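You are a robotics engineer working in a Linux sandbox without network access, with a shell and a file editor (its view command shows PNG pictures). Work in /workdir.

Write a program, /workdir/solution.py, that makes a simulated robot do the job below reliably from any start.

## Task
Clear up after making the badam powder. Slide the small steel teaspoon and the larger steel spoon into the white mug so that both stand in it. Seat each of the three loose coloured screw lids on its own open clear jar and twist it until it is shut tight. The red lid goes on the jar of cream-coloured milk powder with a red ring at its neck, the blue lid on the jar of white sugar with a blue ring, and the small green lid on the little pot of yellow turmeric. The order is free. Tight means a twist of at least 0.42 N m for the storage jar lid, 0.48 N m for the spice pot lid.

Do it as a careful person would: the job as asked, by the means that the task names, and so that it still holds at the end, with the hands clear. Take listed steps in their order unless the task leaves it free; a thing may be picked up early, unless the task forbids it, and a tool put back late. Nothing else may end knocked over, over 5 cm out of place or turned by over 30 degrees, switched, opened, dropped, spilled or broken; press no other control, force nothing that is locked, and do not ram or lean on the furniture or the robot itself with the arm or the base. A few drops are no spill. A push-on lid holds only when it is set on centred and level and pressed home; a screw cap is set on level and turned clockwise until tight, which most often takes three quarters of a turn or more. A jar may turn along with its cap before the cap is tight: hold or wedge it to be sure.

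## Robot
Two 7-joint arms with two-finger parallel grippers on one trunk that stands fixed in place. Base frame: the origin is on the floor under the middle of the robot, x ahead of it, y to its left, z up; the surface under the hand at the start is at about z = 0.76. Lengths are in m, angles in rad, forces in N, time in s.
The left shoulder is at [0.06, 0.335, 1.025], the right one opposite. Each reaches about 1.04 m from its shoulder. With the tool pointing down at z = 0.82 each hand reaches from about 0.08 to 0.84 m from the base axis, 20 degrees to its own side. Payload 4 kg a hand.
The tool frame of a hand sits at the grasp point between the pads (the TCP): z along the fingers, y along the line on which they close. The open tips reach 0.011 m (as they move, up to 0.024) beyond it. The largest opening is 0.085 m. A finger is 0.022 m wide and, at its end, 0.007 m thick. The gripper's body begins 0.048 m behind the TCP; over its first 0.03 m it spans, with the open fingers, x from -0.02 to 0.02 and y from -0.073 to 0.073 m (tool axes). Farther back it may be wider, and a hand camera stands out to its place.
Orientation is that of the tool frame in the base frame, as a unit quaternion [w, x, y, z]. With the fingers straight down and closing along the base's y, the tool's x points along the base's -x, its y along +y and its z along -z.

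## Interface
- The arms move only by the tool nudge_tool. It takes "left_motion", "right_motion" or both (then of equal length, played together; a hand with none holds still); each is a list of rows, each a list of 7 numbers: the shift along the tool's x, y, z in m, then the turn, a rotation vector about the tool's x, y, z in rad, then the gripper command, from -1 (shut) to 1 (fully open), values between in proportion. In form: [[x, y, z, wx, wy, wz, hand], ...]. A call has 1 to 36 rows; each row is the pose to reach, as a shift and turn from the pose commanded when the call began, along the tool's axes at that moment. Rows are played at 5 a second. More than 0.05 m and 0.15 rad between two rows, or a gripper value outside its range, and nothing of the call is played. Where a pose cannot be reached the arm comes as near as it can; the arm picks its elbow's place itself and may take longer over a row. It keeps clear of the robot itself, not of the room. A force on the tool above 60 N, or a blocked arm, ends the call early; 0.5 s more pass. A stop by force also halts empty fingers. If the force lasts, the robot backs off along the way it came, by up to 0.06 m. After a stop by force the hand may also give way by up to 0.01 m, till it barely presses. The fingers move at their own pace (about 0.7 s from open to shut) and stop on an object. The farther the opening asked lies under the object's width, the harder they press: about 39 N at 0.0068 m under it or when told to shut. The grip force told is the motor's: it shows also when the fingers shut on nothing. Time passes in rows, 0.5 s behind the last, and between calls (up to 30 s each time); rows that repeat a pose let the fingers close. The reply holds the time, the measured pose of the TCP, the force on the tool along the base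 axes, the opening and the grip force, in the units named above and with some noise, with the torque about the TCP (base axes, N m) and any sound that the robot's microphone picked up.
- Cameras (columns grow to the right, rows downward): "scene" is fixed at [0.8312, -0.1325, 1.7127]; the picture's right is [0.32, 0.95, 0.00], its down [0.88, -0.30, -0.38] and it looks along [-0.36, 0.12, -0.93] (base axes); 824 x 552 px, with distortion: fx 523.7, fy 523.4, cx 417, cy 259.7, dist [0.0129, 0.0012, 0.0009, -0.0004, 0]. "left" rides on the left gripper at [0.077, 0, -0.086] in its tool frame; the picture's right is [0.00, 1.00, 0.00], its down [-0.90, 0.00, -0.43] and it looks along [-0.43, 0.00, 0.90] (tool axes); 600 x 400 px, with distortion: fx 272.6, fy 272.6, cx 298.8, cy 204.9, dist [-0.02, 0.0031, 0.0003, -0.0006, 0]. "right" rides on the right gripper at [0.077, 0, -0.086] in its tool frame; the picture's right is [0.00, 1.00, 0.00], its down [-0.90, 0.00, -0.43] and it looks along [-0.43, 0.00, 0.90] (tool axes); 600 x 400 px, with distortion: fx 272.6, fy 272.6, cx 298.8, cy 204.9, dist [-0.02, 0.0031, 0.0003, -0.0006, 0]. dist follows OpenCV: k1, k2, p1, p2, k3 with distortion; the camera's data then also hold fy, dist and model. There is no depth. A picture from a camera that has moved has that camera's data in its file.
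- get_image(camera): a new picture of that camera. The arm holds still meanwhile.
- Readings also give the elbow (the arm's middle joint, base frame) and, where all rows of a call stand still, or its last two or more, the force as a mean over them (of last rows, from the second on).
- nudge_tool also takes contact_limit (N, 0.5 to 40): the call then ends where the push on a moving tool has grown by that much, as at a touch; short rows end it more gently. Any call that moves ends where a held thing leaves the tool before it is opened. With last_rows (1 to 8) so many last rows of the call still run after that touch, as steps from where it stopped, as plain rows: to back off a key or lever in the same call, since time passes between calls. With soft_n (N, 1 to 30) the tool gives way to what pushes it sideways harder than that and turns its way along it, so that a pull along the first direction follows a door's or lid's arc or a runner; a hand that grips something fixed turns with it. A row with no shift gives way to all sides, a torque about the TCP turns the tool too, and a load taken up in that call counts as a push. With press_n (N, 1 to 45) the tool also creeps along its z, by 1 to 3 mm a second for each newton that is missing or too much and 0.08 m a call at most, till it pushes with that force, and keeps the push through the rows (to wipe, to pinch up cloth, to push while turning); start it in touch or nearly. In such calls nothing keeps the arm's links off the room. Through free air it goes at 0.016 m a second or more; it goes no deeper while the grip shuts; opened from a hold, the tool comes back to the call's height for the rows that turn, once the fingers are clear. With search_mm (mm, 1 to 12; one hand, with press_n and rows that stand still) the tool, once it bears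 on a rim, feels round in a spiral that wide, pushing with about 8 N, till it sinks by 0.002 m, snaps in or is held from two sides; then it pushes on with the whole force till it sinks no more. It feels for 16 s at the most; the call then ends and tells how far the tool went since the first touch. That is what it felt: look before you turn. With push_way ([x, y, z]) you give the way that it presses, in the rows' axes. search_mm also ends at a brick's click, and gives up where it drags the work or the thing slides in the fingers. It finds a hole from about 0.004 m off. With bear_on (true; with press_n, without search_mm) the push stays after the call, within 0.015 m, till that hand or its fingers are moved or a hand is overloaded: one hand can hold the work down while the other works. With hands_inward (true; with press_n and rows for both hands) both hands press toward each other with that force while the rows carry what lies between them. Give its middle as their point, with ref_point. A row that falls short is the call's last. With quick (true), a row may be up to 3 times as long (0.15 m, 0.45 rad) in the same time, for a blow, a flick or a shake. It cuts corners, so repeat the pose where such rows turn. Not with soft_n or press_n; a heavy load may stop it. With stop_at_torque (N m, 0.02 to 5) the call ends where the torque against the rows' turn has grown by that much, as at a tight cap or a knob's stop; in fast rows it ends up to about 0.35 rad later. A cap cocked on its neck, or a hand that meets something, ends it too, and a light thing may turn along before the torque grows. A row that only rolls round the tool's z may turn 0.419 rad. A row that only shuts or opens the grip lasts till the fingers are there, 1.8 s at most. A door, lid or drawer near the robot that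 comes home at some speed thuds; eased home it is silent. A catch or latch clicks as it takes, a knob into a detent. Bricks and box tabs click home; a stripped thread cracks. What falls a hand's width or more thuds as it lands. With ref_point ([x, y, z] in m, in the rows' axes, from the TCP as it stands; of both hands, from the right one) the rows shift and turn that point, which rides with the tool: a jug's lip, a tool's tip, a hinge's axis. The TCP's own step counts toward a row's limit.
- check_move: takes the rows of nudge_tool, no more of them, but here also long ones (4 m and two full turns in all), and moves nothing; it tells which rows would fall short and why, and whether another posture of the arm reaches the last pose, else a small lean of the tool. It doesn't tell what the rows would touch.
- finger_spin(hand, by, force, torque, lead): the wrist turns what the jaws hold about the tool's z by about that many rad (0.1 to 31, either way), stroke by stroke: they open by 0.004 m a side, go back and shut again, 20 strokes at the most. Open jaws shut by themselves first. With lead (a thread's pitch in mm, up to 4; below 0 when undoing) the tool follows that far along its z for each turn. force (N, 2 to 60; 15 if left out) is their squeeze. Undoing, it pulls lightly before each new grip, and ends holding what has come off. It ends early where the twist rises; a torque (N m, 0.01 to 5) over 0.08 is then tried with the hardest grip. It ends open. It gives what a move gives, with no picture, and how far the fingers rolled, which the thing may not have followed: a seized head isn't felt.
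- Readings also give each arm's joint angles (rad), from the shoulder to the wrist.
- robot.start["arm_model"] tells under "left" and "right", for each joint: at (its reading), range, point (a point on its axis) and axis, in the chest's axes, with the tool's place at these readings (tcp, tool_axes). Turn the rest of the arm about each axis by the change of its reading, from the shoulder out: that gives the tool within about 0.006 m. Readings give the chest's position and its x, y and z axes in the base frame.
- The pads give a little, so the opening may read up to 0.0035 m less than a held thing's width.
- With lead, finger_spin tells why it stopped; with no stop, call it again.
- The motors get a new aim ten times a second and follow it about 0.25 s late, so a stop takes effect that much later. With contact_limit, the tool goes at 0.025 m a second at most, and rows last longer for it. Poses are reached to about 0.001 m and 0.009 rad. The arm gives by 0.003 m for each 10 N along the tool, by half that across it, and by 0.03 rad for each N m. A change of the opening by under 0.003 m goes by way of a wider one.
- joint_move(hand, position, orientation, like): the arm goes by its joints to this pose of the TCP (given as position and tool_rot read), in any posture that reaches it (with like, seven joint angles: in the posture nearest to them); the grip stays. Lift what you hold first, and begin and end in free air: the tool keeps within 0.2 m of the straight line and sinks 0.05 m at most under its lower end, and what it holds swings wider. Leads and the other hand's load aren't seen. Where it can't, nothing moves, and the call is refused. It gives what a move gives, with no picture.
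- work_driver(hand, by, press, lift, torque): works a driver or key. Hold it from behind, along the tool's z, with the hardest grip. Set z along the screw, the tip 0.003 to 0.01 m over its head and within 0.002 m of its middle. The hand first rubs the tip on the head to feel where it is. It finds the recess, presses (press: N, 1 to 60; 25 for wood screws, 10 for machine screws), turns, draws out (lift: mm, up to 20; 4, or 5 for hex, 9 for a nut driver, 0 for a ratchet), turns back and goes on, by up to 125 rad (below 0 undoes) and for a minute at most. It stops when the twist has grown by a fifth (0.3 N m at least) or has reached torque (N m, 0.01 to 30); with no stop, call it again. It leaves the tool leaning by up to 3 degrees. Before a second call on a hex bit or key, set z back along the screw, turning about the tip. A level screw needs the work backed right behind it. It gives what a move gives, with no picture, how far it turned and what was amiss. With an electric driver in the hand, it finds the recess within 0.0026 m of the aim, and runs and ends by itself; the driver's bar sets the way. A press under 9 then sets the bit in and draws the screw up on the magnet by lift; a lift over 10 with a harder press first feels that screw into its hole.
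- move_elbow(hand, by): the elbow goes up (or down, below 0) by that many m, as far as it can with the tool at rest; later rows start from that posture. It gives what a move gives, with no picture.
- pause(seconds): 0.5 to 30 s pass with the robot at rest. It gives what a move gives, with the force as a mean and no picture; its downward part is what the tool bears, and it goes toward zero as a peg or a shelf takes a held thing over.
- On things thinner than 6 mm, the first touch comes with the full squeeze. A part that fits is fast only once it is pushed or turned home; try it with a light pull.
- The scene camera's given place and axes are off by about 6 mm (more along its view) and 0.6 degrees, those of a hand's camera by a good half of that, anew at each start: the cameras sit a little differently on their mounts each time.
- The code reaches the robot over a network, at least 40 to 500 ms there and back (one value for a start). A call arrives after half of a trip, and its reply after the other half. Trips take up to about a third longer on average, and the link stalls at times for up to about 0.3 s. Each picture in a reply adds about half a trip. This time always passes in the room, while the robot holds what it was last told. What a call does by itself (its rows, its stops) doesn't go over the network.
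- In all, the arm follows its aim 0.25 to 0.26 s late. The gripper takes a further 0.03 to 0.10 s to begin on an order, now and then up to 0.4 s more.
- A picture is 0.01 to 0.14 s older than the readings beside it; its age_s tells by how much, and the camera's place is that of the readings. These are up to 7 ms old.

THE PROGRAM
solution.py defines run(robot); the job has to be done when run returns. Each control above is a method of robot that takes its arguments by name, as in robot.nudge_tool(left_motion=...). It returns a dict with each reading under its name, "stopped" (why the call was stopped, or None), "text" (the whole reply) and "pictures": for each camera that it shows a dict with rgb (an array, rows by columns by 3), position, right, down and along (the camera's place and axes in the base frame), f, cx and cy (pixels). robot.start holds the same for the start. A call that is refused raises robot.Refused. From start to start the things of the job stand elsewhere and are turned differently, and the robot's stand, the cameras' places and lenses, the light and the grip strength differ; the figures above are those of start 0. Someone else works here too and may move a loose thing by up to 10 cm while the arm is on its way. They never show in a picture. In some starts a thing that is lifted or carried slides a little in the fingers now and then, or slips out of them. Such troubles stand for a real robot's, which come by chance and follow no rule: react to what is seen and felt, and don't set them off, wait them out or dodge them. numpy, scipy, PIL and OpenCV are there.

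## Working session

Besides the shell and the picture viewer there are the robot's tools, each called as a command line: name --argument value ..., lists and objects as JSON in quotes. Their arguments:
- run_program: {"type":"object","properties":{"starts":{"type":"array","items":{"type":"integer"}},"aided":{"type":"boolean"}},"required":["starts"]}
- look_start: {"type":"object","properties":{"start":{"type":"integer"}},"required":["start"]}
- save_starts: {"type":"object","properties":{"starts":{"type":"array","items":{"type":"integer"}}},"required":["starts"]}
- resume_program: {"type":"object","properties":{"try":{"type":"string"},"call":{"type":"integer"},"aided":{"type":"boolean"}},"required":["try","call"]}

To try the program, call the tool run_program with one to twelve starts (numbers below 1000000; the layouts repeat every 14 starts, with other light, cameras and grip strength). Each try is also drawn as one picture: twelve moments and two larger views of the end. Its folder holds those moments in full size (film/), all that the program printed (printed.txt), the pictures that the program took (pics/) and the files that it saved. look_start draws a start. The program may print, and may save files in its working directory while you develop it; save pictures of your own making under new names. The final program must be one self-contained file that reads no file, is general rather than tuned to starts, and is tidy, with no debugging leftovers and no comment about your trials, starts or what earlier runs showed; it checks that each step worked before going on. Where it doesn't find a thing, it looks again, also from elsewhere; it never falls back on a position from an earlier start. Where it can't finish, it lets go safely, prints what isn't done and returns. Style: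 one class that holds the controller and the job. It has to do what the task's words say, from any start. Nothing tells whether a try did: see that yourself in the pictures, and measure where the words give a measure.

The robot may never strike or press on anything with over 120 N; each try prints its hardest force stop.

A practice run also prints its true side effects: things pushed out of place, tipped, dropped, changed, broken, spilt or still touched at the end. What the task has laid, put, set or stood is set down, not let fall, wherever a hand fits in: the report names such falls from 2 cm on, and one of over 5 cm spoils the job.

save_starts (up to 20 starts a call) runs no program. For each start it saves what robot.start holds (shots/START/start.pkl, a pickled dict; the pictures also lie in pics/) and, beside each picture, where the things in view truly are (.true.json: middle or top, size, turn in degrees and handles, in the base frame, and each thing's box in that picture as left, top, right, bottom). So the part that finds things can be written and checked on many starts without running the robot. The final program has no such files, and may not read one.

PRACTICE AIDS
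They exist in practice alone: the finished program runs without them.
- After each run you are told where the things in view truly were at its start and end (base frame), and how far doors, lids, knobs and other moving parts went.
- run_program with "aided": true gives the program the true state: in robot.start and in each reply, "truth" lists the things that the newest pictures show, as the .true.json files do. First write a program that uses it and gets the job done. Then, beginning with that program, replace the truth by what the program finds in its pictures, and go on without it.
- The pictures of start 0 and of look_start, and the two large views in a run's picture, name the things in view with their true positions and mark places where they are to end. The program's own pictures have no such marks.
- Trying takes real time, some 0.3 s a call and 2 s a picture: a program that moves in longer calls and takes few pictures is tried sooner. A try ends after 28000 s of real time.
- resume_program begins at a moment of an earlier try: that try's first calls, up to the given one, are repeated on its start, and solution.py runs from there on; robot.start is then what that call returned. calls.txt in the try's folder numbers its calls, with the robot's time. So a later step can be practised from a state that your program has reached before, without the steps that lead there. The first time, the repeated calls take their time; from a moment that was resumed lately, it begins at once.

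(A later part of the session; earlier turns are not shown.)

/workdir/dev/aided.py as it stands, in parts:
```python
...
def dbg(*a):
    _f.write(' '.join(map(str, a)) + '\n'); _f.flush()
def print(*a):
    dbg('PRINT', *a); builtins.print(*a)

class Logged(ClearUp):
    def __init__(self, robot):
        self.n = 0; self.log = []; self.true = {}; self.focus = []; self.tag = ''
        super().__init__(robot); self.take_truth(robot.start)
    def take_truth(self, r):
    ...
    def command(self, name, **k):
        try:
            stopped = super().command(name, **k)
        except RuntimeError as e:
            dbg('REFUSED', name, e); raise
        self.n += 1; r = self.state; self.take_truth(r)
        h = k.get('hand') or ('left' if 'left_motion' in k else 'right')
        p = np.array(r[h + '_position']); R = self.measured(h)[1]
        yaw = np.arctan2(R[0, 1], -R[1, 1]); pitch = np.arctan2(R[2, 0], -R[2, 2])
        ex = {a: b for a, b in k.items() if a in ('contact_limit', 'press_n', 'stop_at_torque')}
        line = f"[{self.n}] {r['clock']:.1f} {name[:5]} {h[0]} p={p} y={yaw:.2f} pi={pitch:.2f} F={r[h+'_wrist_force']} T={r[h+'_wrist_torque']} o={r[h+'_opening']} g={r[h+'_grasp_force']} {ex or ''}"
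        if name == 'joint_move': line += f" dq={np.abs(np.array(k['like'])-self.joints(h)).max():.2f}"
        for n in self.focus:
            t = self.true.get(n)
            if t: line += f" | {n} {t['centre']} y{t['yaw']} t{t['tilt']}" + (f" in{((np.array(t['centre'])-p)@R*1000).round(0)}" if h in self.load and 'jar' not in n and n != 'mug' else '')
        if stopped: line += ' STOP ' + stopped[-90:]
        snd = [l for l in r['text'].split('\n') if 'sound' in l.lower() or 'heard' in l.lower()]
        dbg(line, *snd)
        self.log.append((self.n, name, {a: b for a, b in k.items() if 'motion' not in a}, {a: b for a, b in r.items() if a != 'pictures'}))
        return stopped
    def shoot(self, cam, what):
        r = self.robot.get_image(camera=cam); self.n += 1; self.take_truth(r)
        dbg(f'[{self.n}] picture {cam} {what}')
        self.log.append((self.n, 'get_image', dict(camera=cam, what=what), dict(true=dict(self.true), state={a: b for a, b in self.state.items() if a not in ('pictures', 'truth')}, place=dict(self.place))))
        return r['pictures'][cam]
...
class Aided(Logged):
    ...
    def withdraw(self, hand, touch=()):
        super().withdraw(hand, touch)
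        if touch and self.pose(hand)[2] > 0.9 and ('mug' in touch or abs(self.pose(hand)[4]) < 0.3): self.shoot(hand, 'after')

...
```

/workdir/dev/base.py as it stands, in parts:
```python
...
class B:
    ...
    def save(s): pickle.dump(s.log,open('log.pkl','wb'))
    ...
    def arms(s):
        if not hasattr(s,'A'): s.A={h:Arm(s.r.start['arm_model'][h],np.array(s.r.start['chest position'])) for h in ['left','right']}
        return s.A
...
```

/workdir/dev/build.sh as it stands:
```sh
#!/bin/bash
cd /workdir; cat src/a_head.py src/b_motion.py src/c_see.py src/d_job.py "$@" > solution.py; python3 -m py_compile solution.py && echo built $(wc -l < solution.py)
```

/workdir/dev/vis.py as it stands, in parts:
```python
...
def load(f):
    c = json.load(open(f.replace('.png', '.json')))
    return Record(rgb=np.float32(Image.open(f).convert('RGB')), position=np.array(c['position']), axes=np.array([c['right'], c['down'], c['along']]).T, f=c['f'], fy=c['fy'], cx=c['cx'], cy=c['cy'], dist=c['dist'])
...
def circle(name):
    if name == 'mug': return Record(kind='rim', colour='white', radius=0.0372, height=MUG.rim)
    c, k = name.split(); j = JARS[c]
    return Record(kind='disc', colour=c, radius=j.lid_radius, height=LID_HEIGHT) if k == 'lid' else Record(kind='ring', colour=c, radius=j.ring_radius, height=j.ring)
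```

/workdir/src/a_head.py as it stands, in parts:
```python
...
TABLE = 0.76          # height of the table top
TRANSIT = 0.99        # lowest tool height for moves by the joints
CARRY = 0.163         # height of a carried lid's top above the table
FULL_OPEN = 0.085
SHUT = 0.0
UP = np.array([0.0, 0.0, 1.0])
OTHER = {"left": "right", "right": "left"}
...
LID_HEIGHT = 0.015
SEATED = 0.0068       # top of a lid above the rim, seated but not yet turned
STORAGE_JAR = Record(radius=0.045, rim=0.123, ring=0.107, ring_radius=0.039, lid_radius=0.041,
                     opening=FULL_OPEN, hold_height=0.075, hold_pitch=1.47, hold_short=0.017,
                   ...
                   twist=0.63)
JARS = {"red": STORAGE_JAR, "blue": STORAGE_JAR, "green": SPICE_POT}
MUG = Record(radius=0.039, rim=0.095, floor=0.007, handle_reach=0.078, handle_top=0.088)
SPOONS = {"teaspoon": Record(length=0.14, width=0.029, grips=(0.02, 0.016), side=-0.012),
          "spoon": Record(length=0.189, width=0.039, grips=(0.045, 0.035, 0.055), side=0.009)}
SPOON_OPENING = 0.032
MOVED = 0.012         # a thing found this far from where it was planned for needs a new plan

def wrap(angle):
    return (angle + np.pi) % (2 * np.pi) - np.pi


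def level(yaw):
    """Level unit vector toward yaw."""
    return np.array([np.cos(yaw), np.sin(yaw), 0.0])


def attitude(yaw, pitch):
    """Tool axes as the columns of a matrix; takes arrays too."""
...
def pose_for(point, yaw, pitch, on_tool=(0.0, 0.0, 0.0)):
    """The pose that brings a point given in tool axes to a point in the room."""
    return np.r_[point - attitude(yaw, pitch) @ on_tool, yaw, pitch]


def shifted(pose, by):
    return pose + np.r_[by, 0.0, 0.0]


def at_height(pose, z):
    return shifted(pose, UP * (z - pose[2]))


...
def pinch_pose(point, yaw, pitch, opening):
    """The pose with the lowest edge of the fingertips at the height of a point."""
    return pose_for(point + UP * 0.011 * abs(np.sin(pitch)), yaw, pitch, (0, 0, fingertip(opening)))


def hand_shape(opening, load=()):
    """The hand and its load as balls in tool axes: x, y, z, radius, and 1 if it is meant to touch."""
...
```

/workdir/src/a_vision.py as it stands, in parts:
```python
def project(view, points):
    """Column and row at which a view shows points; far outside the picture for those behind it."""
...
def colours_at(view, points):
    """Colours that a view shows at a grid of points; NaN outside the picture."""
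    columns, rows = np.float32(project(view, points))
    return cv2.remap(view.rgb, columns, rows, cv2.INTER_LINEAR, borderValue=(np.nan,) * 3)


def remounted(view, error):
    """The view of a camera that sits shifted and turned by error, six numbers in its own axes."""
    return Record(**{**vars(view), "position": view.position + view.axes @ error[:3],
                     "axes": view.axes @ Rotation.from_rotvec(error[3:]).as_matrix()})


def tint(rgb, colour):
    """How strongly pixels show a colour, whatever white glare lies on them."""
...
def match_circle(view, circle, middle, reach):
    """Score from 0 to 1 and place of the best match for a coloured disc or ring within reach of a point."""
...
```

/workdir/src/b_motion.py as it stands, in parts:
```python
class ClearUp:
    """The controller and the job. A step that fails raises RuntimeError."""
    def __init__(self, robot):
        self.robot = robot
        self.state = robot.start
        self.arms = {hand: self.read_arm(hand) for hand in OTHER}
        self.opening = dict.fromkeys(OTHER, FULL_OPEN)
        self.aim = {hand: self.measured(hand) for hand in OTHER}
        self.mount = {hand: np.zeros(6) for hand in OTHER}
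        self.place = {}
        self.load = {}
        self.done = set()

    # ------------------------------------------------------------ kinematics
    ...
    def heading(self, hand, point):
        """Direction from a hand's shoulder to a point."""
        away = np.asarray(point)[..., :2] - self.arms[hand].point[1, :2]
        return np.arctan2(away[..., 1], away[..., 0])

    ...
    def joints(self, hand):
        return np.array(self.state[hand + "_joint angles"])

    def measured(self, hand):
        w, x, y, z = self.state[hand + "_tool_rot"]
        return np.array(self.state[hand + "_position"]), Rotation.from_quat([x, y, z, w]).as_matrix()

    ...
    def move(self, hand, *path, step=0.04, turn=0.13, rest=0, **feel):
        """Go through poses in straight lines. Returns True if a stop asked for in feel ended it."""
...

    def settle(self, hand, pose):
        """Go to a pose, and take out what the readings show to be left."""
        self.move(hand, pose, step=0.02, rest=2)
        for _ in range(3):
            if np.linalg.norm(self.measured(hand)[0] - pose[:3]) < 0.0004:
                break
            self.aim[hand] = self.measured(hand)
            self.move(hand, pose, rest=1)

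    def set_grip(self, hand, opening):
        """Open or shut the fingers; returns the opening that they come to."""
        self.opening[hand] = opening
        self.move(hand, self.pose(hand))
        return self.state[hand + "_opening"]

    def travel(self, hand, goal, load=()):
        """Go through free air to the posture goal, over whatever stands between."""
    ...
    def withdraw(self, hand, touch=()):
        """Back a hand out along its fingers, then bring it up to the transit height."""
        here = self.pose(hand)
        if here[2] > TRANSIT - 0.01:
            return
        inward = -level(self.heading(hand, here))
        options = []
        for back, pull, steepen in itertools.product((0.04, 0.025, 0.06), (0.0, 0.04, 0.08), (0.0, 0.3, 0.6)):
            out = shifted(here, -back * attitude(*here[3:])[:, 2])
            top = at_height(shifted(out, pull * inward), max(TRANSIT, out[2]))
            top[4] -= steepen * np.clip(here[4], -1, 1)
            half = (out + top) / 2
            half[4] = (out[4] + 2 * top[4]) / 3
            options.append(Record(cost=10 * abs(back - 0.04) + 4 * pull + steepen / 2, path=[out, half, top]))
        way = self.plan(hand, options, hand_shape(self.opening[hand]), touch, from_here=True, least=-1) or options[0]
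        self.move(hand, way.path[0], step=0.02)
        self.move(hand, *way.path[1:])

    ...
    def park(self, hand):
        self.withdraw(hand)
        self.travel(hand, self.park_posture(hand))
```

```bash
cd /workdir; cat >> src/a_vision.py <<'E'


def trace(view, circle, middle, axes, span):
    """Find a circle's outline within span of where it is expected, round middle in the x-y plane of axes.

    Returns rows of a ray in the camera's axes and how far below the circle that bit of outline lies:
    a lid is outlined by its top edge where its wall faces away, and elsewhere by its bottom edge.
    """
    outward = np.array([axes @ level(angle) for angle in np.arange(120) * np.pi / 60])
    drop = LID_HEIGHT * (outward @ (view.position - middle) > circle.radius) * (circle.kind == "disc")
    feet = middle + circle.radius * outward - drop[:, None] * axes[:, 2]
    pixel = np.linalg.norm(middle - view.position) / view.f
    steps = np.arange(-span - 3 * pixel, span + 3 * pixel, pixel / 4)
    rgb = colours_at(view, feet[:, None] + steps[:, None] * outward[:, None])
    strength = tint(rgb, circle.colour)
    if circle.kind == "disc":
        falls = [np.maximum(0, -ndimage.gaussian_filter1d(np.maximum(profile, 0), 3, order=1))
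                 for profile in (strength, 300 * strength / (rgb.sum(2) + 40))]
        answer = 4 * np.sqrt(falls[0] * falls[1])
    else:
        width = 0.0012 / pixel * 4 + 2
        answer = -width ** 2 * ndimage.gaussian_filter1d(strength, width, order=2, truncate=3)
    answer = np.nan_to_num(answer)
    best = answer.argmax(1)
    weight = np.maximum(0, answer - 0.6 * answer.max(1, keepdims=True))
    weight *= np.abs(np.arange(len(steps)) - best[:, None]) < 9
    found = weight @ steps / (weight.sum(1) + 1e-9)
    clear = (answer.max(1) > 3) & (np.abs(found) < span) & ~np.isnan(strength).any(1)
    return np.c_[(feet + found[:, None] * outward - view.position) @ view.axes, drop][clear]


def misfit(view, outline, radius, middle, axes):
    """How far each traced ray passes outside a circle round middle in the x-y plane of axes."""
    eye, rays = (view.position - middle) @ axes, outline[:, :3] @ view.axes.T @ axes
    hits = eye[:2] - rays[:, :2] * ((eye[2] + outline[:, 3]) / rays[:, 2])[:, None]
    return np.linalg.norm(hits, axis=1) - radius


def best_fit(errors, start):
    """Parameters that make errors, given in metres, small; wild ones count for little."""
    for scale in (0.0015, 0.0004):
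        start = least_squares(errors, start, loss="cauchy", f_scale=scale, x_scale=0.001).x
    return start


def fit_circle(view, circle, pose_of, start, spans):
    """Fit the parameters from which pose_of gives a circle's middle and axes to its outline in a view.

    Returns them with the share of the whole outline that agrees.
    """
    for span in spans:
        outline = trace(view, circle, *pose_of(start), span)
        if len(outline) < 20:
            return start, 0.0
        start = best_fit(lambda guess: misfit(view, outline, circle.radius, *pose_of(guess)), start)
    middle, axes = pose_of(start)
    tolerance = 1.5 * np.linalg.norm(middle - view.position) / view.f
    return start, np.sum(np.abs(misfit(view, outline, circle.radius, middle, axes)) < tolerance) / 120


def lying(circle):
    """The pose_of for a level circle at its usual height, with x and y as the parameters."""
    return lambda place: (np.r_[place[:2], TABLE + circle.height], np.eye(3))


def fit_mount(views, circle, places):
    """A camera's mounting error from views of one lid found at places; also the lid's place and the misfit."""
    fit = np.r_[np.zeros(6), np.mean(places, 0), circle.radius]
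    for span in (0.004, 0.002):
        outlines = [trace(remounted(view, fit[:6]), circle, *lying(circle)(place), span)
                    for view, place in zip(views, places)]

        def errors(guess):
            seen = [misfit(remounted(view, guess[:6]), outline, guess[8], *lying(circle)(guess[6:8]))
                    for view, outline in zip(views, outlines)]
            return np.concatenate(seen + [0.06 * guess[:3], 0.04 * guess[3:6]])

        fit = best_fit(errors, fit)
        places = [fit[6:8]] * len(views)
    return fit[:6], fit[6:8], np.percentile(np.abs(errors(fit)), 80)
E
cat > /tmp/t5.py <<'E'
exec(open('/workdir/dev/vis.py').read())
R='runs/013_start0/pics/'
mount={}
_bf=best_fit
def best_fit(e,s):
    global lastfit; lastfit=_bf(e,s); return lastfit
for hand,ids,name,t in (('left',(9,11,14,16,19),'blue lid',(0.53,0.3)),('right',(24,26,29,31,34),'red lid',(0.5,-0.12))):
    V=[load(R+f'{i:03d}_{hand}.png') for i in ids]; c=circle(name)
    M=[match_circle(v,c,np.array(t),0.12) for v in V]; print([(round(float(s),2),p) for s,p in M])
    P=[fit_circle(v,c,lying(c),p,(0.004,0.002)) for v,(s,p) in zip(V,M)]; print(P)
    m,p,e=fit_mount(V,c,[p for p,_ in P]); print(hand,m*1000,p,e*1000,lastfit[8]); mount[hand]=m
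    for drop in range(5):
        k=[i for i in range(5) if i!=drop]; m2,p,e=fit_mount([V[i] for i in k],c,[P[i][0] for i in k]); print('   ',m2*1000,p,round(e*1000,2),lastfit[8].round(4))
crops=[]
def show(v,c,mid,axes,span=0.003):
    o=trace(v,c,mid,axes,span); u,r=project(v,v.position+o[:,:3]@v.axes.T); cu,cr=project(v,mid); k=380/(2.7*c.radius*v.f/np.linalg.norm(mid-v.position))
    A=np.float32([[k,0,190-k*cu],[0,k,190-k*cr]]); im=cv2.warpAffine(np.uint8(v.rgb),A,(380,380),flags=cv2.INTER_CUBIC)
    for a,b in zip(u,r): cv2.circle(im,(int(round(k*a+A[0,2])),int(round(k*b+A[1,2]))),1,(255,255,0),-1)
    crops.append(im)
for f,name,t in (('041_left','red lid',(0.5,-0.12)),('043_left','red lid',(0.5,-0.12)),('129_left','blue lid',(0.53,0.3)),('221_right','green lid',(0.55,-0.27)),('223_right','green lid',(0.55,-0.27)),('055_left','red jar',(0.67,0)),('140_left','blue jar',(0.68,0.2)),('009_left','blue jar',(0.68,0.2)),('234_right','green jar',(0.645,-0.185)),('216_left','mug',(0.878,0.071)),('005_scene','mug',(0.878,0.071)),('005_scene','red jar',(0.67,0))):
    v=remounted(load(R+f+'.png'),mount.get(f[4:],np.zeros(6))); c=circle(name); s,p=match_circle(v,c,np.array(t),0.12)
    p,share=fit_circle(v,c,lying(c),p,(0.004,0.002))
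    o=trace(v,c,*lying(c)(p),0.002); q=best_fit(lambda g:misfit(v,o,g[2],*lying(c)(g)),np.r_[p,c.radius])
    print(f,name,round(float(s),2),((p-t)*1000).round(1),round(share,2),'free r',((q[:2]-t)*1000).round(1),q[2].round(4)); show(v,c,*lying(c)(p))
log=pickle.load(open('runs/013_start0/log.pkl','rb'))
for f,n,name in (('055_left',43,'red lid'),('140_left',114,'blue lid'),('234_right',199,'green lid')):
    hand=f[4:]; v=remounted(load(R+f+'.png'),mount[hand]); c=circle(name); e=[l for l in log if l[0]==n][0][3]
    w,x,y,z=e['state'][hand+'_tool_rot']; A=Rotation.from_quat([x,y,z,w]).as_matrix(); p=np.array(e['state'][hand+'_position'])
    pose_of=lambda g:(p+A@g[:3],A@attitude(0.0,g[3]).T@np.eye(3))
    g,share=fit_circle(v,c,pose_of,np.zeros(4),(0.01,0.004,0.002)); t=e['true'][name]
    print(f,name,(g*1000).round(1),share,'true top in tool',((np.array(t['centre'])+[0,0,0.0075]-p)@A*1000).round(1),t['tilt']); show(v,c,*pose_of(g))
crops.append(crops[0]*0)
Image.fromarray(np.vstack([np.hstack(crops[i:i+4]) for i in range(0,16,4)])).save('/tmp/m.png')
E
python3 /tmp/t5.py
```

```text
[(1.0, array([0.525, 0.299])), (1.0, array([0.527, 0.297])), (1.0, array([0.527, 0.299])), (1.0, array([0.529, 0.299])), (1.0, array([0.529, 0.301]))]
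[(array([0.5283, 0.299 ]), np.float64(1.0)), (array([0.5294, 0.2995]), np.float64(0.7916666666666666)), (array([0.5288, 0.3004]), np.float64(0.6416666666666667)), (array([0.5305, 0.3008]), np.float64(0.7166666666666667)), (array([0.5314, 0.3018]), np.float64(1.0))]
left [-1.1595 -0.3205 -0.9039  3.4087  9.9633 -3.4957] [0.5299 0.3003] 0.5252713086519886 0.04056595884618828
    [ -0.2077  -1.1229  -1.5917   0.0485   5.86   -13.0577] [0.5301 0.3003] 0.49 0.0407
    [-0.5886  0.2518 -2.4801  4.1258  8.3114 -6.2681] [0.5296 0.3005] 0.5 0.0409
    [-0.5984 -0.9358 -1.5549  1.0971  7.1383  0.5868] [0.5299 0.3005] 0.52 0.0407
    [-1.3066 -0.092  -0.6108  4.2742 10.0504 -2.9219] [0.5298 0.3003] 0.53 0.0406
    [-2.1423 -0.7334 -1.4659  1.8304 15.5921 -7.6872] [0.5301 0.3003] 0.44 0.0406
[(1.0, array([ 0.503, -0.121])), (1.0, array([ 0.501, -0.119])), (1.0, array([ 0.499, -0.125])), (1.0, array([ 0.497, -0.123])), (1.0, array([ 0.495, -0.121]))]
[(array([ 0.5047, -0.1204]), np.float64(1.0)), (array([ 0.5022, -0.1183]), np.float64(0.375)), (array([ 0.5009, -0.1266]), np.float64(0.39166666666666666)), (array([ 0.4987, -0.1208]), np.float64(0.44166666666666665)), (array([ 0.4972, -0.1203]), np.float64(0.6833333333333333))]
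right [-3.6133 -2.7785 -8.4439 -6.089   1.1825 -4.6966] [ 0.4999 -0.1196] 0.617614712972052 0.04109737819035516
    [-2.5664 -2.063  -8.2838 -2.3466 -3.6937 -3.2946] [ 0.5001 -0.1197] 0.6 0.041
    [ -3.1079  -2.5888  -9.2609  -6.161    1.3429 -14.1745] [ 0.4996 -0.1199] 0.59 0.0413
    [-3.2933 -3.0982 -8.7577 -7.3957 -0.653  -0.7651] [ 0.4999 -0.1196] 0.68 0.0412
    [-4.2229 -2.4898 -7.7671 -4.7316  2.8938 -5.2994] [ 0.4997 -0.1197] 0.62 0.041
    [ -4.0851  -3.8809 -10.0862 -11.7354   4.0462  -2.3489] [ 0.5002 -0.1196] 0.44 0.0414
041_left red lid 1.0 [-0.2  0.5] 1.0 free r [-0.2  0.5] 0.0409
043_left red lid 1.0 [0.1 1.2] 0.78 free r [0.2 0.8] 0.0404
129_left blue lid 1.0 [0.2 0.8] 0.62 free r [-0.3  0.4] 0.0403
221_right green lid 1.0 [ 0.1 -0.2] 1.0 free r [ 0. -0.] 0.0254
223_right green lid 1.0 [-0.1 -0.3] 0.98 free r [-0.1 -0.1] 0.0255
055_left red jar 0.48 [-0.9  0.6] 0.62 free r [-0.9  0.6] 0.0391
140_left blue jar 0.61 [-0.8  0.4] 0.68 free r [-0.8  0.8] 0.0393
009_left blue jar 0.79 [1.2 0.5] 0.79 free r [1.2 0.5] 0.039
234_right green jar 1.0 [-0.3  0.5] 1.0 free r [-0.2  0.7] 0.0239
216_left mug 0.53 [0.  0.8] 0.58 free r [-0.3  0.1] 0.0379
005_scene mug 0.99 [-13.1   1.5] 0.99 free r [-12.8   0.6] 0.038
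005_scene red jar 0.72 [-13.6   1.1] 1.0 free r [-13.6   1.1] 0.0388
055_left red lid [-1.7 -0.6  2.1 15.8] 0.9333333333333333 true top in tool [-0.2  0.1 -0.2] 0
140_left blue lid [-1.2 -0.3  2.3 19.3] 0.925 true top in tool [ 0.3 -0.1 -0.4] 0
234_right green lid [-0.1  0.3  6.1 21.5] 1.0 true top in tool [-0.9 -0.2  5.7] 0
```

View /tmp/m.png

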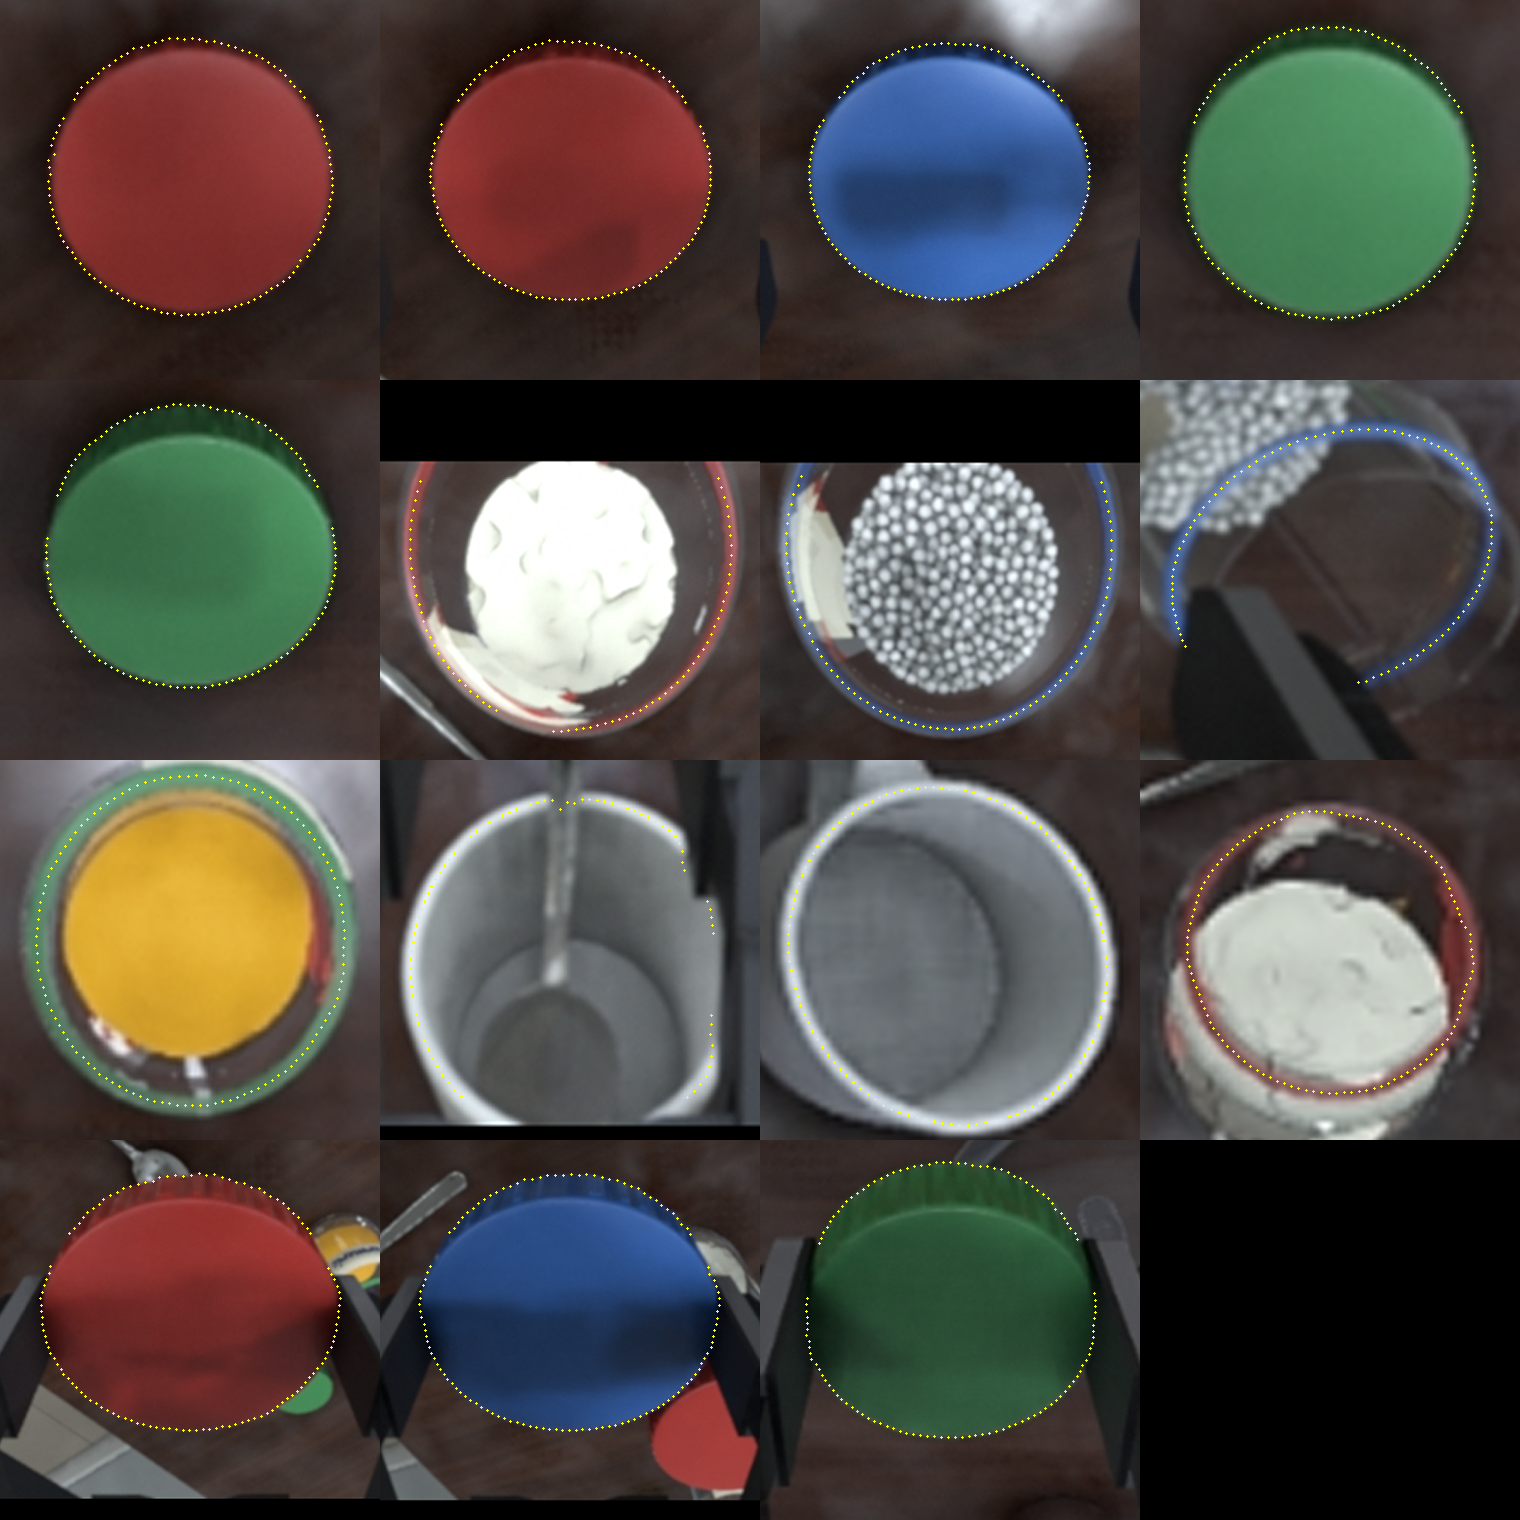

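```bash
cd /workdir; cat > /tmp/t6.py <<'E'
exec(open('/workdir/dev/vis.py').read())
R='runs/013_start0/pics/'
for hand,ids,name,t in (('left',(9,11,14,16,19,127,129),'blue lid',(0.53,0.3)),('right',(24,26,29,31,34),'red lid',(0.5,-0.12)),('left',(41,43),'red lid',(0.5,-0.12)),('right',(221,223),'green lid',(0.55,-0.27))):
    V=[load(R+f'{i:03d}_{hand}.png') for i in ids]; c=circle(name)
    if len(ids)>2:
        P=[fit_circle(v,c,lying(c),match_circle(v,c,np.array(t),0.05)[1],(0.004,0.002))[0] for v in V]
        m,p,e=fit_mount(V,c,P); globals()['m'+hand]=m
    else: m=globals()['m'+hand]; p=np.array(t)
    O=[trace(remounted(v,m),c,*lying(c)(p),0.003) for v in V]
    free=len(ids)>2
    def err(g,cat=True):
        E=[misfit(remounted(v,g[:6] if free else m),o,g[8]+g[9]*(o[:,3]>0),*lying(c)(g[6:8])) for v,o in zip(V,O)]
        return np.concatenate(E+[0.06*g[:3],0.04*g[3:6]]) if cat else E
    g=best_fit(err,np.r_[m,p,c.radius,0]); print(hand,name,(g*1000).round(2),np.percentile(abs(err(g)),80)*1000)
    if free: globals()['m'+hand]=g[:6]
    for e,o in zip(err(g,False),O): print('   ',len(e),np.array([np.median(x) for x in np.array_split(e*1000,12)]).round(1),np.array([int(x.mean()>0.007) for x in np.array_split(o[:,3],12)]))
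E
python3 /tmp/t6.py
```

```text
left blue lid [ -0.87  -0.42  -1.8    1.63   8.88  -5.33 529.92 300.31  40.92  -0.62] 0.4396683542688268
    120 [ 0.1  0.2  0.2  0.5  0.3  0.2  0.4  0.4  0.3  0.2 -0.3 -1. ] [1 1 1 1 0 0 0 0 0 0 0 0]
    120 [ 0.1 -0.3 -0.3 -0.1  0.3 -0.1 -0.2 -0.1  0.2  0.3  0.2  0.2] [0 1 1 1 1 0 0 0 0 0 0 0]
    120 [ 0.2 -0.2 -0.2 -0.1 -0.4 -0.6 -0.5 -0.2 -0.3 -0.1 -0.1  0.2] [1 0 0 0 0 0 0 0 0 0 1 1]
    120 [-0.1 -0.5 -0.1  0.2  0.  -0.1 -0.1 -0.4 -0.5 -0.5  0.2  0.2] [0 0 0 0 0 0 0 1 1 1 1 0]
    120 [ 0.1  0.  -0.1  0.1  0.6  0.8  1.   1.1 -0.1 -0.  -0.   0.6] [0 0 0 0 0 0 0 1 1 1 1 1]
    120 [ 0.4 -0.3 -0.3  0.1  0.4 -0.  -0.1 -0.  -0.1 -0.  -0.   0.1] [1 1 1 1 0 0 0 0 0 0 0 0]
    120 [-0.1 -0.2 -0.2  0.2  0.1 -0.2 -0.1 -0.   0.1  0.1 -0.4 -0.2] [1 1 1 1 0 0 0 0 0 0 0 0]
right red lid [  -3.58   -2.51   -8.64   -6.22    1.19   -6.33  499.93 -119.7    41.36   -0.63] 0.5395389199395682
    120 [-0.1 -0.2  0.2  0.7  0.8  0.2  0.3  0.7  0.2  0.2  0.3 -0.2] [0 0 1 1 1 0 0 0 0 0 0 0]
    120 [ 0.   0.1 -0.2 -0.4  0.   0.1 -0.3 -0.4 -0.1  0.   0.1  0.1] [0 0 1 1 1 1 0 0 0 0 0 0]
    120 [-0.1  0.4 -0.2 -0.3 -0.2  0.1 -0.1  0.2 -0.6 -0.3  0.3  0.2] [1 1 0 0 0 0 0 0 0 0 0 1]
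    120 [ 0.2  0.1  0.1  0.2 -0.5 -0.9 -0.6 -0.2 -0.2  0.1 -0.2 -0.1] [0 0 0 0 0 0 0 0 1 1 1 1]
    120 [-0.2  0.2 -0.  -0.1 -0.4  0.2  0.5  0.8  0.3 -0.9 -1.3 -1. ] [1 0 0 0 0 0 0 0 1 1 1 1]
left red lid [   0.     -0.      0.      0.     -0.      0.    499.92 -119.43   41.02   -0.34] 0.5052933935737053
    120 [ 0.  -0.5 -0.   0.5  0.2  0.3  0.3  0.5  0.2  0.2  0.2  0.2] [1 1 1 1 0 0 0 0 0 0 0 0]
    120 [-0.  -0.1 -0.   0.  -0.4 -0.5 -0.4 -0.2 -0.1 -0.3 -0.3  0.1] [1 1 1 1 0 0 0 0 0 0 0 0]
right green lid [   0.      0.      0.      0.      0.      0.    549.97 -270.19   25.64   -0.35] 0.2503025991791377
    120 [ 0.3 -0.  -0.1  0.1 -0.2  0.3 -0.  -0.3 -0.2 -0.1  0.   0. ] [0 1 1 1 1 1 0 0 0 0 0 0]
    120 [ 0.1 -0.2 -0.1  0.   0.1  0.5 -0.2 -0.   0.2  0.1 -0.   0. ] [0 1 1 1 1 1 0 0 0 0 0 0]
```

```bash
cd /workdir; cp -r src src_v1; python3 - <<'E'
s=open('src/a_head.py').read()
i=s.index('STORAGE_JAR = Record'); j=s.index('JARS = {')
s=s[:i]+'''STORAGE_JAR = Record(radius=0.045, rim=0.123, ring=0.107, ring_radius=0.039, lid_radius=0.0405,
                     opening=FULL_OPEN, tilt=0.22, hold_height=0.075, hold_pitch=1.47, hold_short=0.016,
                     tight=0.42)
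SPICE_POT = Record(radius=0.028, rim=0.088, ring=0.072, ring_radius=0.0238, lid_radius=0.025,
                   opening=0.068, tilt=0.3, hold_height=0.045, hold_pitch=1.42, hold_short=0.010,
                   tight=0.48)
'''+s[j:]
s=s.replace('''MOVED = 0.012 ''','''WORKSPACE = Record(middle=np.array([0.68, 0.05]), reach=0.45)
NEARBY = 0.13         # how far round its last place a thing is looked for first
MOVED = 0.012 ''')
open('src/a_head.py','w').write(s)

s=open('src/a_vision.py').read()
s=s.replace("found = weight @ steps / (weight.sum(1) + 1e-9)\n","found = weight @ steps / (weight.sum(1) + 1e-9) - 0.4 * pixel * (circle.kind == \"disc\")\n")
s+='''

def fit_offset(view, seen, true):
    """The least mounting error that explains why a view shows the true points at the seen ones."""
    def errors(guess):
        pixels = np.subtract(project(remounted(view, guess), true), project(view, seen))
        return np.r_[pixels.ravel(), 60 * guess[:3], 40 * guess[3:]]

    return least_squares(errors, np.zeros(6), x_scale=0.001).x
'''
open('src/a_vision.py','w').write(s)

s=open('src/b_motion.py').read()
s=s.replace('''        self.mount = {hand: np.zeros(6) for hand in OTHER}
        self.place = {}
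        self.load = {}
        self.done = set()
''','''        self.mount = {camera: np.zeros(6) for camera in ("scene", *OTHER)}
        self.calibrated = set()
        self.place = {}      # x, y of each known thing, and for a spoon the yaw toward its bowl
        self.load = {}       # what each hand carries, and where it came from
        self.way_in = {}     # the poses by which a hand came to a jar's side
        self.tried_holds = {colour: [] for colour in JARS}
        self.capped = set()  # colours whose lid sits on its jar, tight or not
        self.done = set()
''')
i=s.index('    def settle('); j=s.index('    def set_grip(')
s=s[:i]+'''    def settle(self, hand, pose):
        """Go to a pose in free air, and take out any offset that earlier touches have left."""
        for _ in range(3):
            self.move(hand, pose, step=0.025, rest=2)
            if np.linalg.norm(self.measured(hand)[0] - pose[:3]) < 0.0017:
                break
            self.aim[hand] = self.measured(hand)

'''+s[j:]
s=s.replace('''        """Back a hand out along its fingers, then bring it up to the transit height."""
        here = self.pose(hand)
        if here[2] > TRANSIT - 0.01:
            return
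''','''        """Bring a hand up to the transit height, by the way it came or else backing out along its fingers."""
        here, way = self.pose(hand), self.way_in.pop(hand, None)
        if here[2] > TRANSIT - 0.01:
            return
        if way:
            depth = np.linalg.norm((here - way[-1])[:3])
            self.move(hand, *[pose for pose in way[-2::-1] if np.linalg.norm((pose - way[-1])[:3]) > depth], way[0],
                      step=0.025)
            return
''')
open('src/b_motion.py','w').write(s)
E
cat > src/c_see.py <<'E'
    # ---------------------------------------------------------------- seeing

    def look(self, camera):
        picture = self.robot.get_image(camera=camera)["pictures"][camera]
        view = Record(rgb=np.float32(picture["rgb"]), position=np.array(picture["position"]),
                      axes=np.array([picture[axis] for axis in ("right", "down", "along")]).T,
                      f=picture["f"], fy=picture.get("fy", picture["f"]), cx=picture["cx"], cy=picture["cy"],
                      dist=picture.get("dist", np.zeros(5)))
        return remounted(view, self.mount[camera])

    def circle(self, name):
        """The circle by which a round thing is known: a lid's top, an open jar's ring, the mug's rim."""
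        if name == "mug":
            return Record(kind="rim", colour="white", radius=MUG.radius - 0.001, height=MUG.rim)
        colour, kind = name.split()
        jar = JARS[colour]
        if kind == "jar" and colour not in self.capped:
            return Record(kind="ring", colour=colour, radius=jar.ring_radius, height=jar.ring)
        return Record(kind="disc", colour=colour, radius=jar.lid_radius,
                      height=LID_HEIGHT if kind == "lid" else jar.rim + 0.005)

    def spot_spoon(self, view, name, middle, reach, least):
        """Where a view shows a spoon lying, or None. What looks more like the other spoon is passed over."""
        length, rival = SPOONS[name].length, next(other for other in SPOONS if other != name)
        yaws, taken = np.arange(90) * np.pi / 45, []
        for _ in range(2):
            score, place = match_spoon(view, length, middle, reach, 0.002, yaws, taken)
            if score < least:
                return None
            near = place[2] + np.linspace(-0.06, 0.06, 9)
            if rival in self.done or match_spoon(view, SPOONS[rival].length, place, 0.035, 0.002, near)[0] < score:
                return match_spoon(view, length, place, 0.005, 0.001, near)[1]
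            taken.append(place)
        return None

    def spot(self, view, name, middle, reach, whole=False):
        """Where a view shows a thing within reach of a point, or None; with whole, it must be all in sight."""
        if name in SPOONS:
            return self.spot_spoon(view, name, middle, reach, 0.4 if whole else 0.36)
        circle = self.circle(name)
        score, place = match_circle(view, circle, middle, reach)
        if score < ((0.8 if name == "mug" else 0.6) if whole else 0.45):
            return None
        place, share = fit_circle(view, circle, lying(circle), place, (0.004, 0.002))
        return place if share > 0.4 else None

    def find(self, hand, name):
        """Measure a thing's place with a hand's camera."""
        place = self.spot(self.look(hand), name, self.place[name], NEARBY)
        if place is None:
            del self.place[name]
            raise RuntimeError(f"the {name} is not to be seen where it was")
        self.place[name] = place

    def find_held_lid(self, hand, colour, pitch):
        """The middle of a held lid's top in tool axes, and the tool's pitch that holds the lid level."""
        position, axes = self.measured(hand)
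        fit, share = fit_circle(self.look(hand), self.circle(colour + " lid"),
                                lambda guess: (position + axes @ guess[:3], axes @ attitude(0.0, guess[3]).T),
                                np.r_[self.lid_on_tool(JARS[colour], pitch), pitch], (0.014, 0.006, 0.002))
        if share < 0.6 or abs(fit[3] - pitch) > 0.3:
            raise RuntimeError(f"the {colour} lid does not lie well in the fingers")
        return fit[:3], fit[3]

    def things(self):
        """The names of the things that should be standing or lying on the table."""
        return ([colour + " jar" for colour in JARS] + [colour + " lid" for colour in JARS if colour not in self.capped]
                + ["mug"] + [name for name in SPOONS if name not in self.done])

    def missing(self):
        return [name for name in self.things() if name not in self.place]

    def take_in(self, view, names, middle, reach):
        """Bring the places of things up to date from one view; small differences leave finer measurements alone."""
        for name in names:
            known, place = self.place.get(name), None
            if known is not None:
                place = self.spot(view, name, known, NEARBY, whole=True)
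            if place is None and (known is None or name.endswith("lid")):
                place = self.spot(view, name, middle, reach, whole=True)
            if place is not None and (known is None or self.differ(place, known)):
                self.place[name] = place

    @staticmethod
    def differ(place, other):
        change = place - other
        return np.linalg.norm(change[:2]) > MOVED or np.any(np.abs(wrap(change[2:])) > 0.15)

    def survey(self):
        """With the arms parked, find all things: in the scene picture, and what that misses from the hands."""
        self.take_in(self.look("scene"), self.things(), WORKSPACE.middle, WORKSPACE.reach)
        for hand in OTHER:
            side = np.sign(self.arms[hand].point[1, 1])
            for ahead, aside in ((0.45, 0.1), (0.45, 0.32), (0.72, 0.32), (0.72, 0.1)):
                pose = np.array([ahead, side * aside, TRANSIT + 0.07, 0.0, 0.45])
                q, able = self.posture(hand, pose[None], np.zeros(1))
                if self.missing() and able[0]:
                    self.travel(hand, q[0])
                    self.take_in(self.look(hand), self.missing(), pose[:2] + [0.06, 0.0], 0.25)
            self.park(hand)

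    def calibration_plan(self, hand):
        """Poses that show one lid to a hand's camera from two heights and from opposite sides."""
        options = []
        for colour, first, low in itertools.product(JARS, (1.6, 2.2, 1.0), (0.85, 0.9)):
            if colour + " lid" in self.place:
                lid = np.r_[self.place[colour + " lid"], 0.0]
                yaw = self.heading(hand, lid) + first
                views = [(0.04, TRANSIT, yaw), (0.0, low, yaw), (0.04, low, yaw - 1.55), (0.0, low, yaw - 3.1),
                         (-0.04, TRANSIT, yaw - 3.1)]
                path = [np.r_[lid - aside * level(a + 0.8) + z * UP, a, 0.0] for aside, z, a in views]
                away = np.linalg.norm(lid[:2] - self.arms[hand].point[1, :2])
                cost = 5 * away + 10 * low + abs(first - 1.6) / 2 + (colour == "green")
                options.append(Record(cost=cost, path=path, name=colour + " lid"))
        return self.plan(hand, options, hand_shape(FULL_OPEN), least=0.015) if options else None

    def calibrate_hand(self, hand):
        """Learn how a hand's camera really sits. Returns the name of the lid that it measured for this."""
        plan = self.calibration_plan(hand)
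        if not plan:
            raise RuntimeError(f"there is no lid to show to the {hand} camera")
        self.mount[hand] = np.zeros(6)
        self.travel(hand, plan.q[0])
        views, places = [], []
        for pose in plan.path:
            self.move(hand, pose, rest=4)
            views.append(self.look(hand))
            places.append(self.spot(views[-1], plan.name, self.place[plan.name], NEARBY))
        self.park(hand)
        if any(place is None for place in places) or np.ptp(places, axis=0).max() > 0.025:
            raise RuntimeError(f"the {plan.name} did not keep still for the {hand} camera")
        mount, place, spread = fit_mount(views, self.circle(plan.name), places)
        if spread > 0.0012:
            raise RuntimeError(f"the pictures of the {hand} camera do not agree")
        self.mount[hand], self.place[plan.name] = mount, place
        self.calibrated.add(hand)
        return plan.name

    def calibrate(self):
        """Calibrate the hands' cameras, then the scene camera by the lids that they have measured."""
        names = {self.calibrate_hand(hand) for hand in OTHER}
        self.mount["scene"] = np.zeros(6)
        view = self.look("scene")
        pairs = [(self.spot(view, name, self.place[name], 0.04), self.place[name]) for name in names]
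        points = [[np.r_[place, TABLE + LID_HEIGHT] for place in pair] for pair in pairs if pair[0] is not None]
        if points:
            self.mount["scene"] = fit_offset(view, *np.swapaxes(points, 0, 1))
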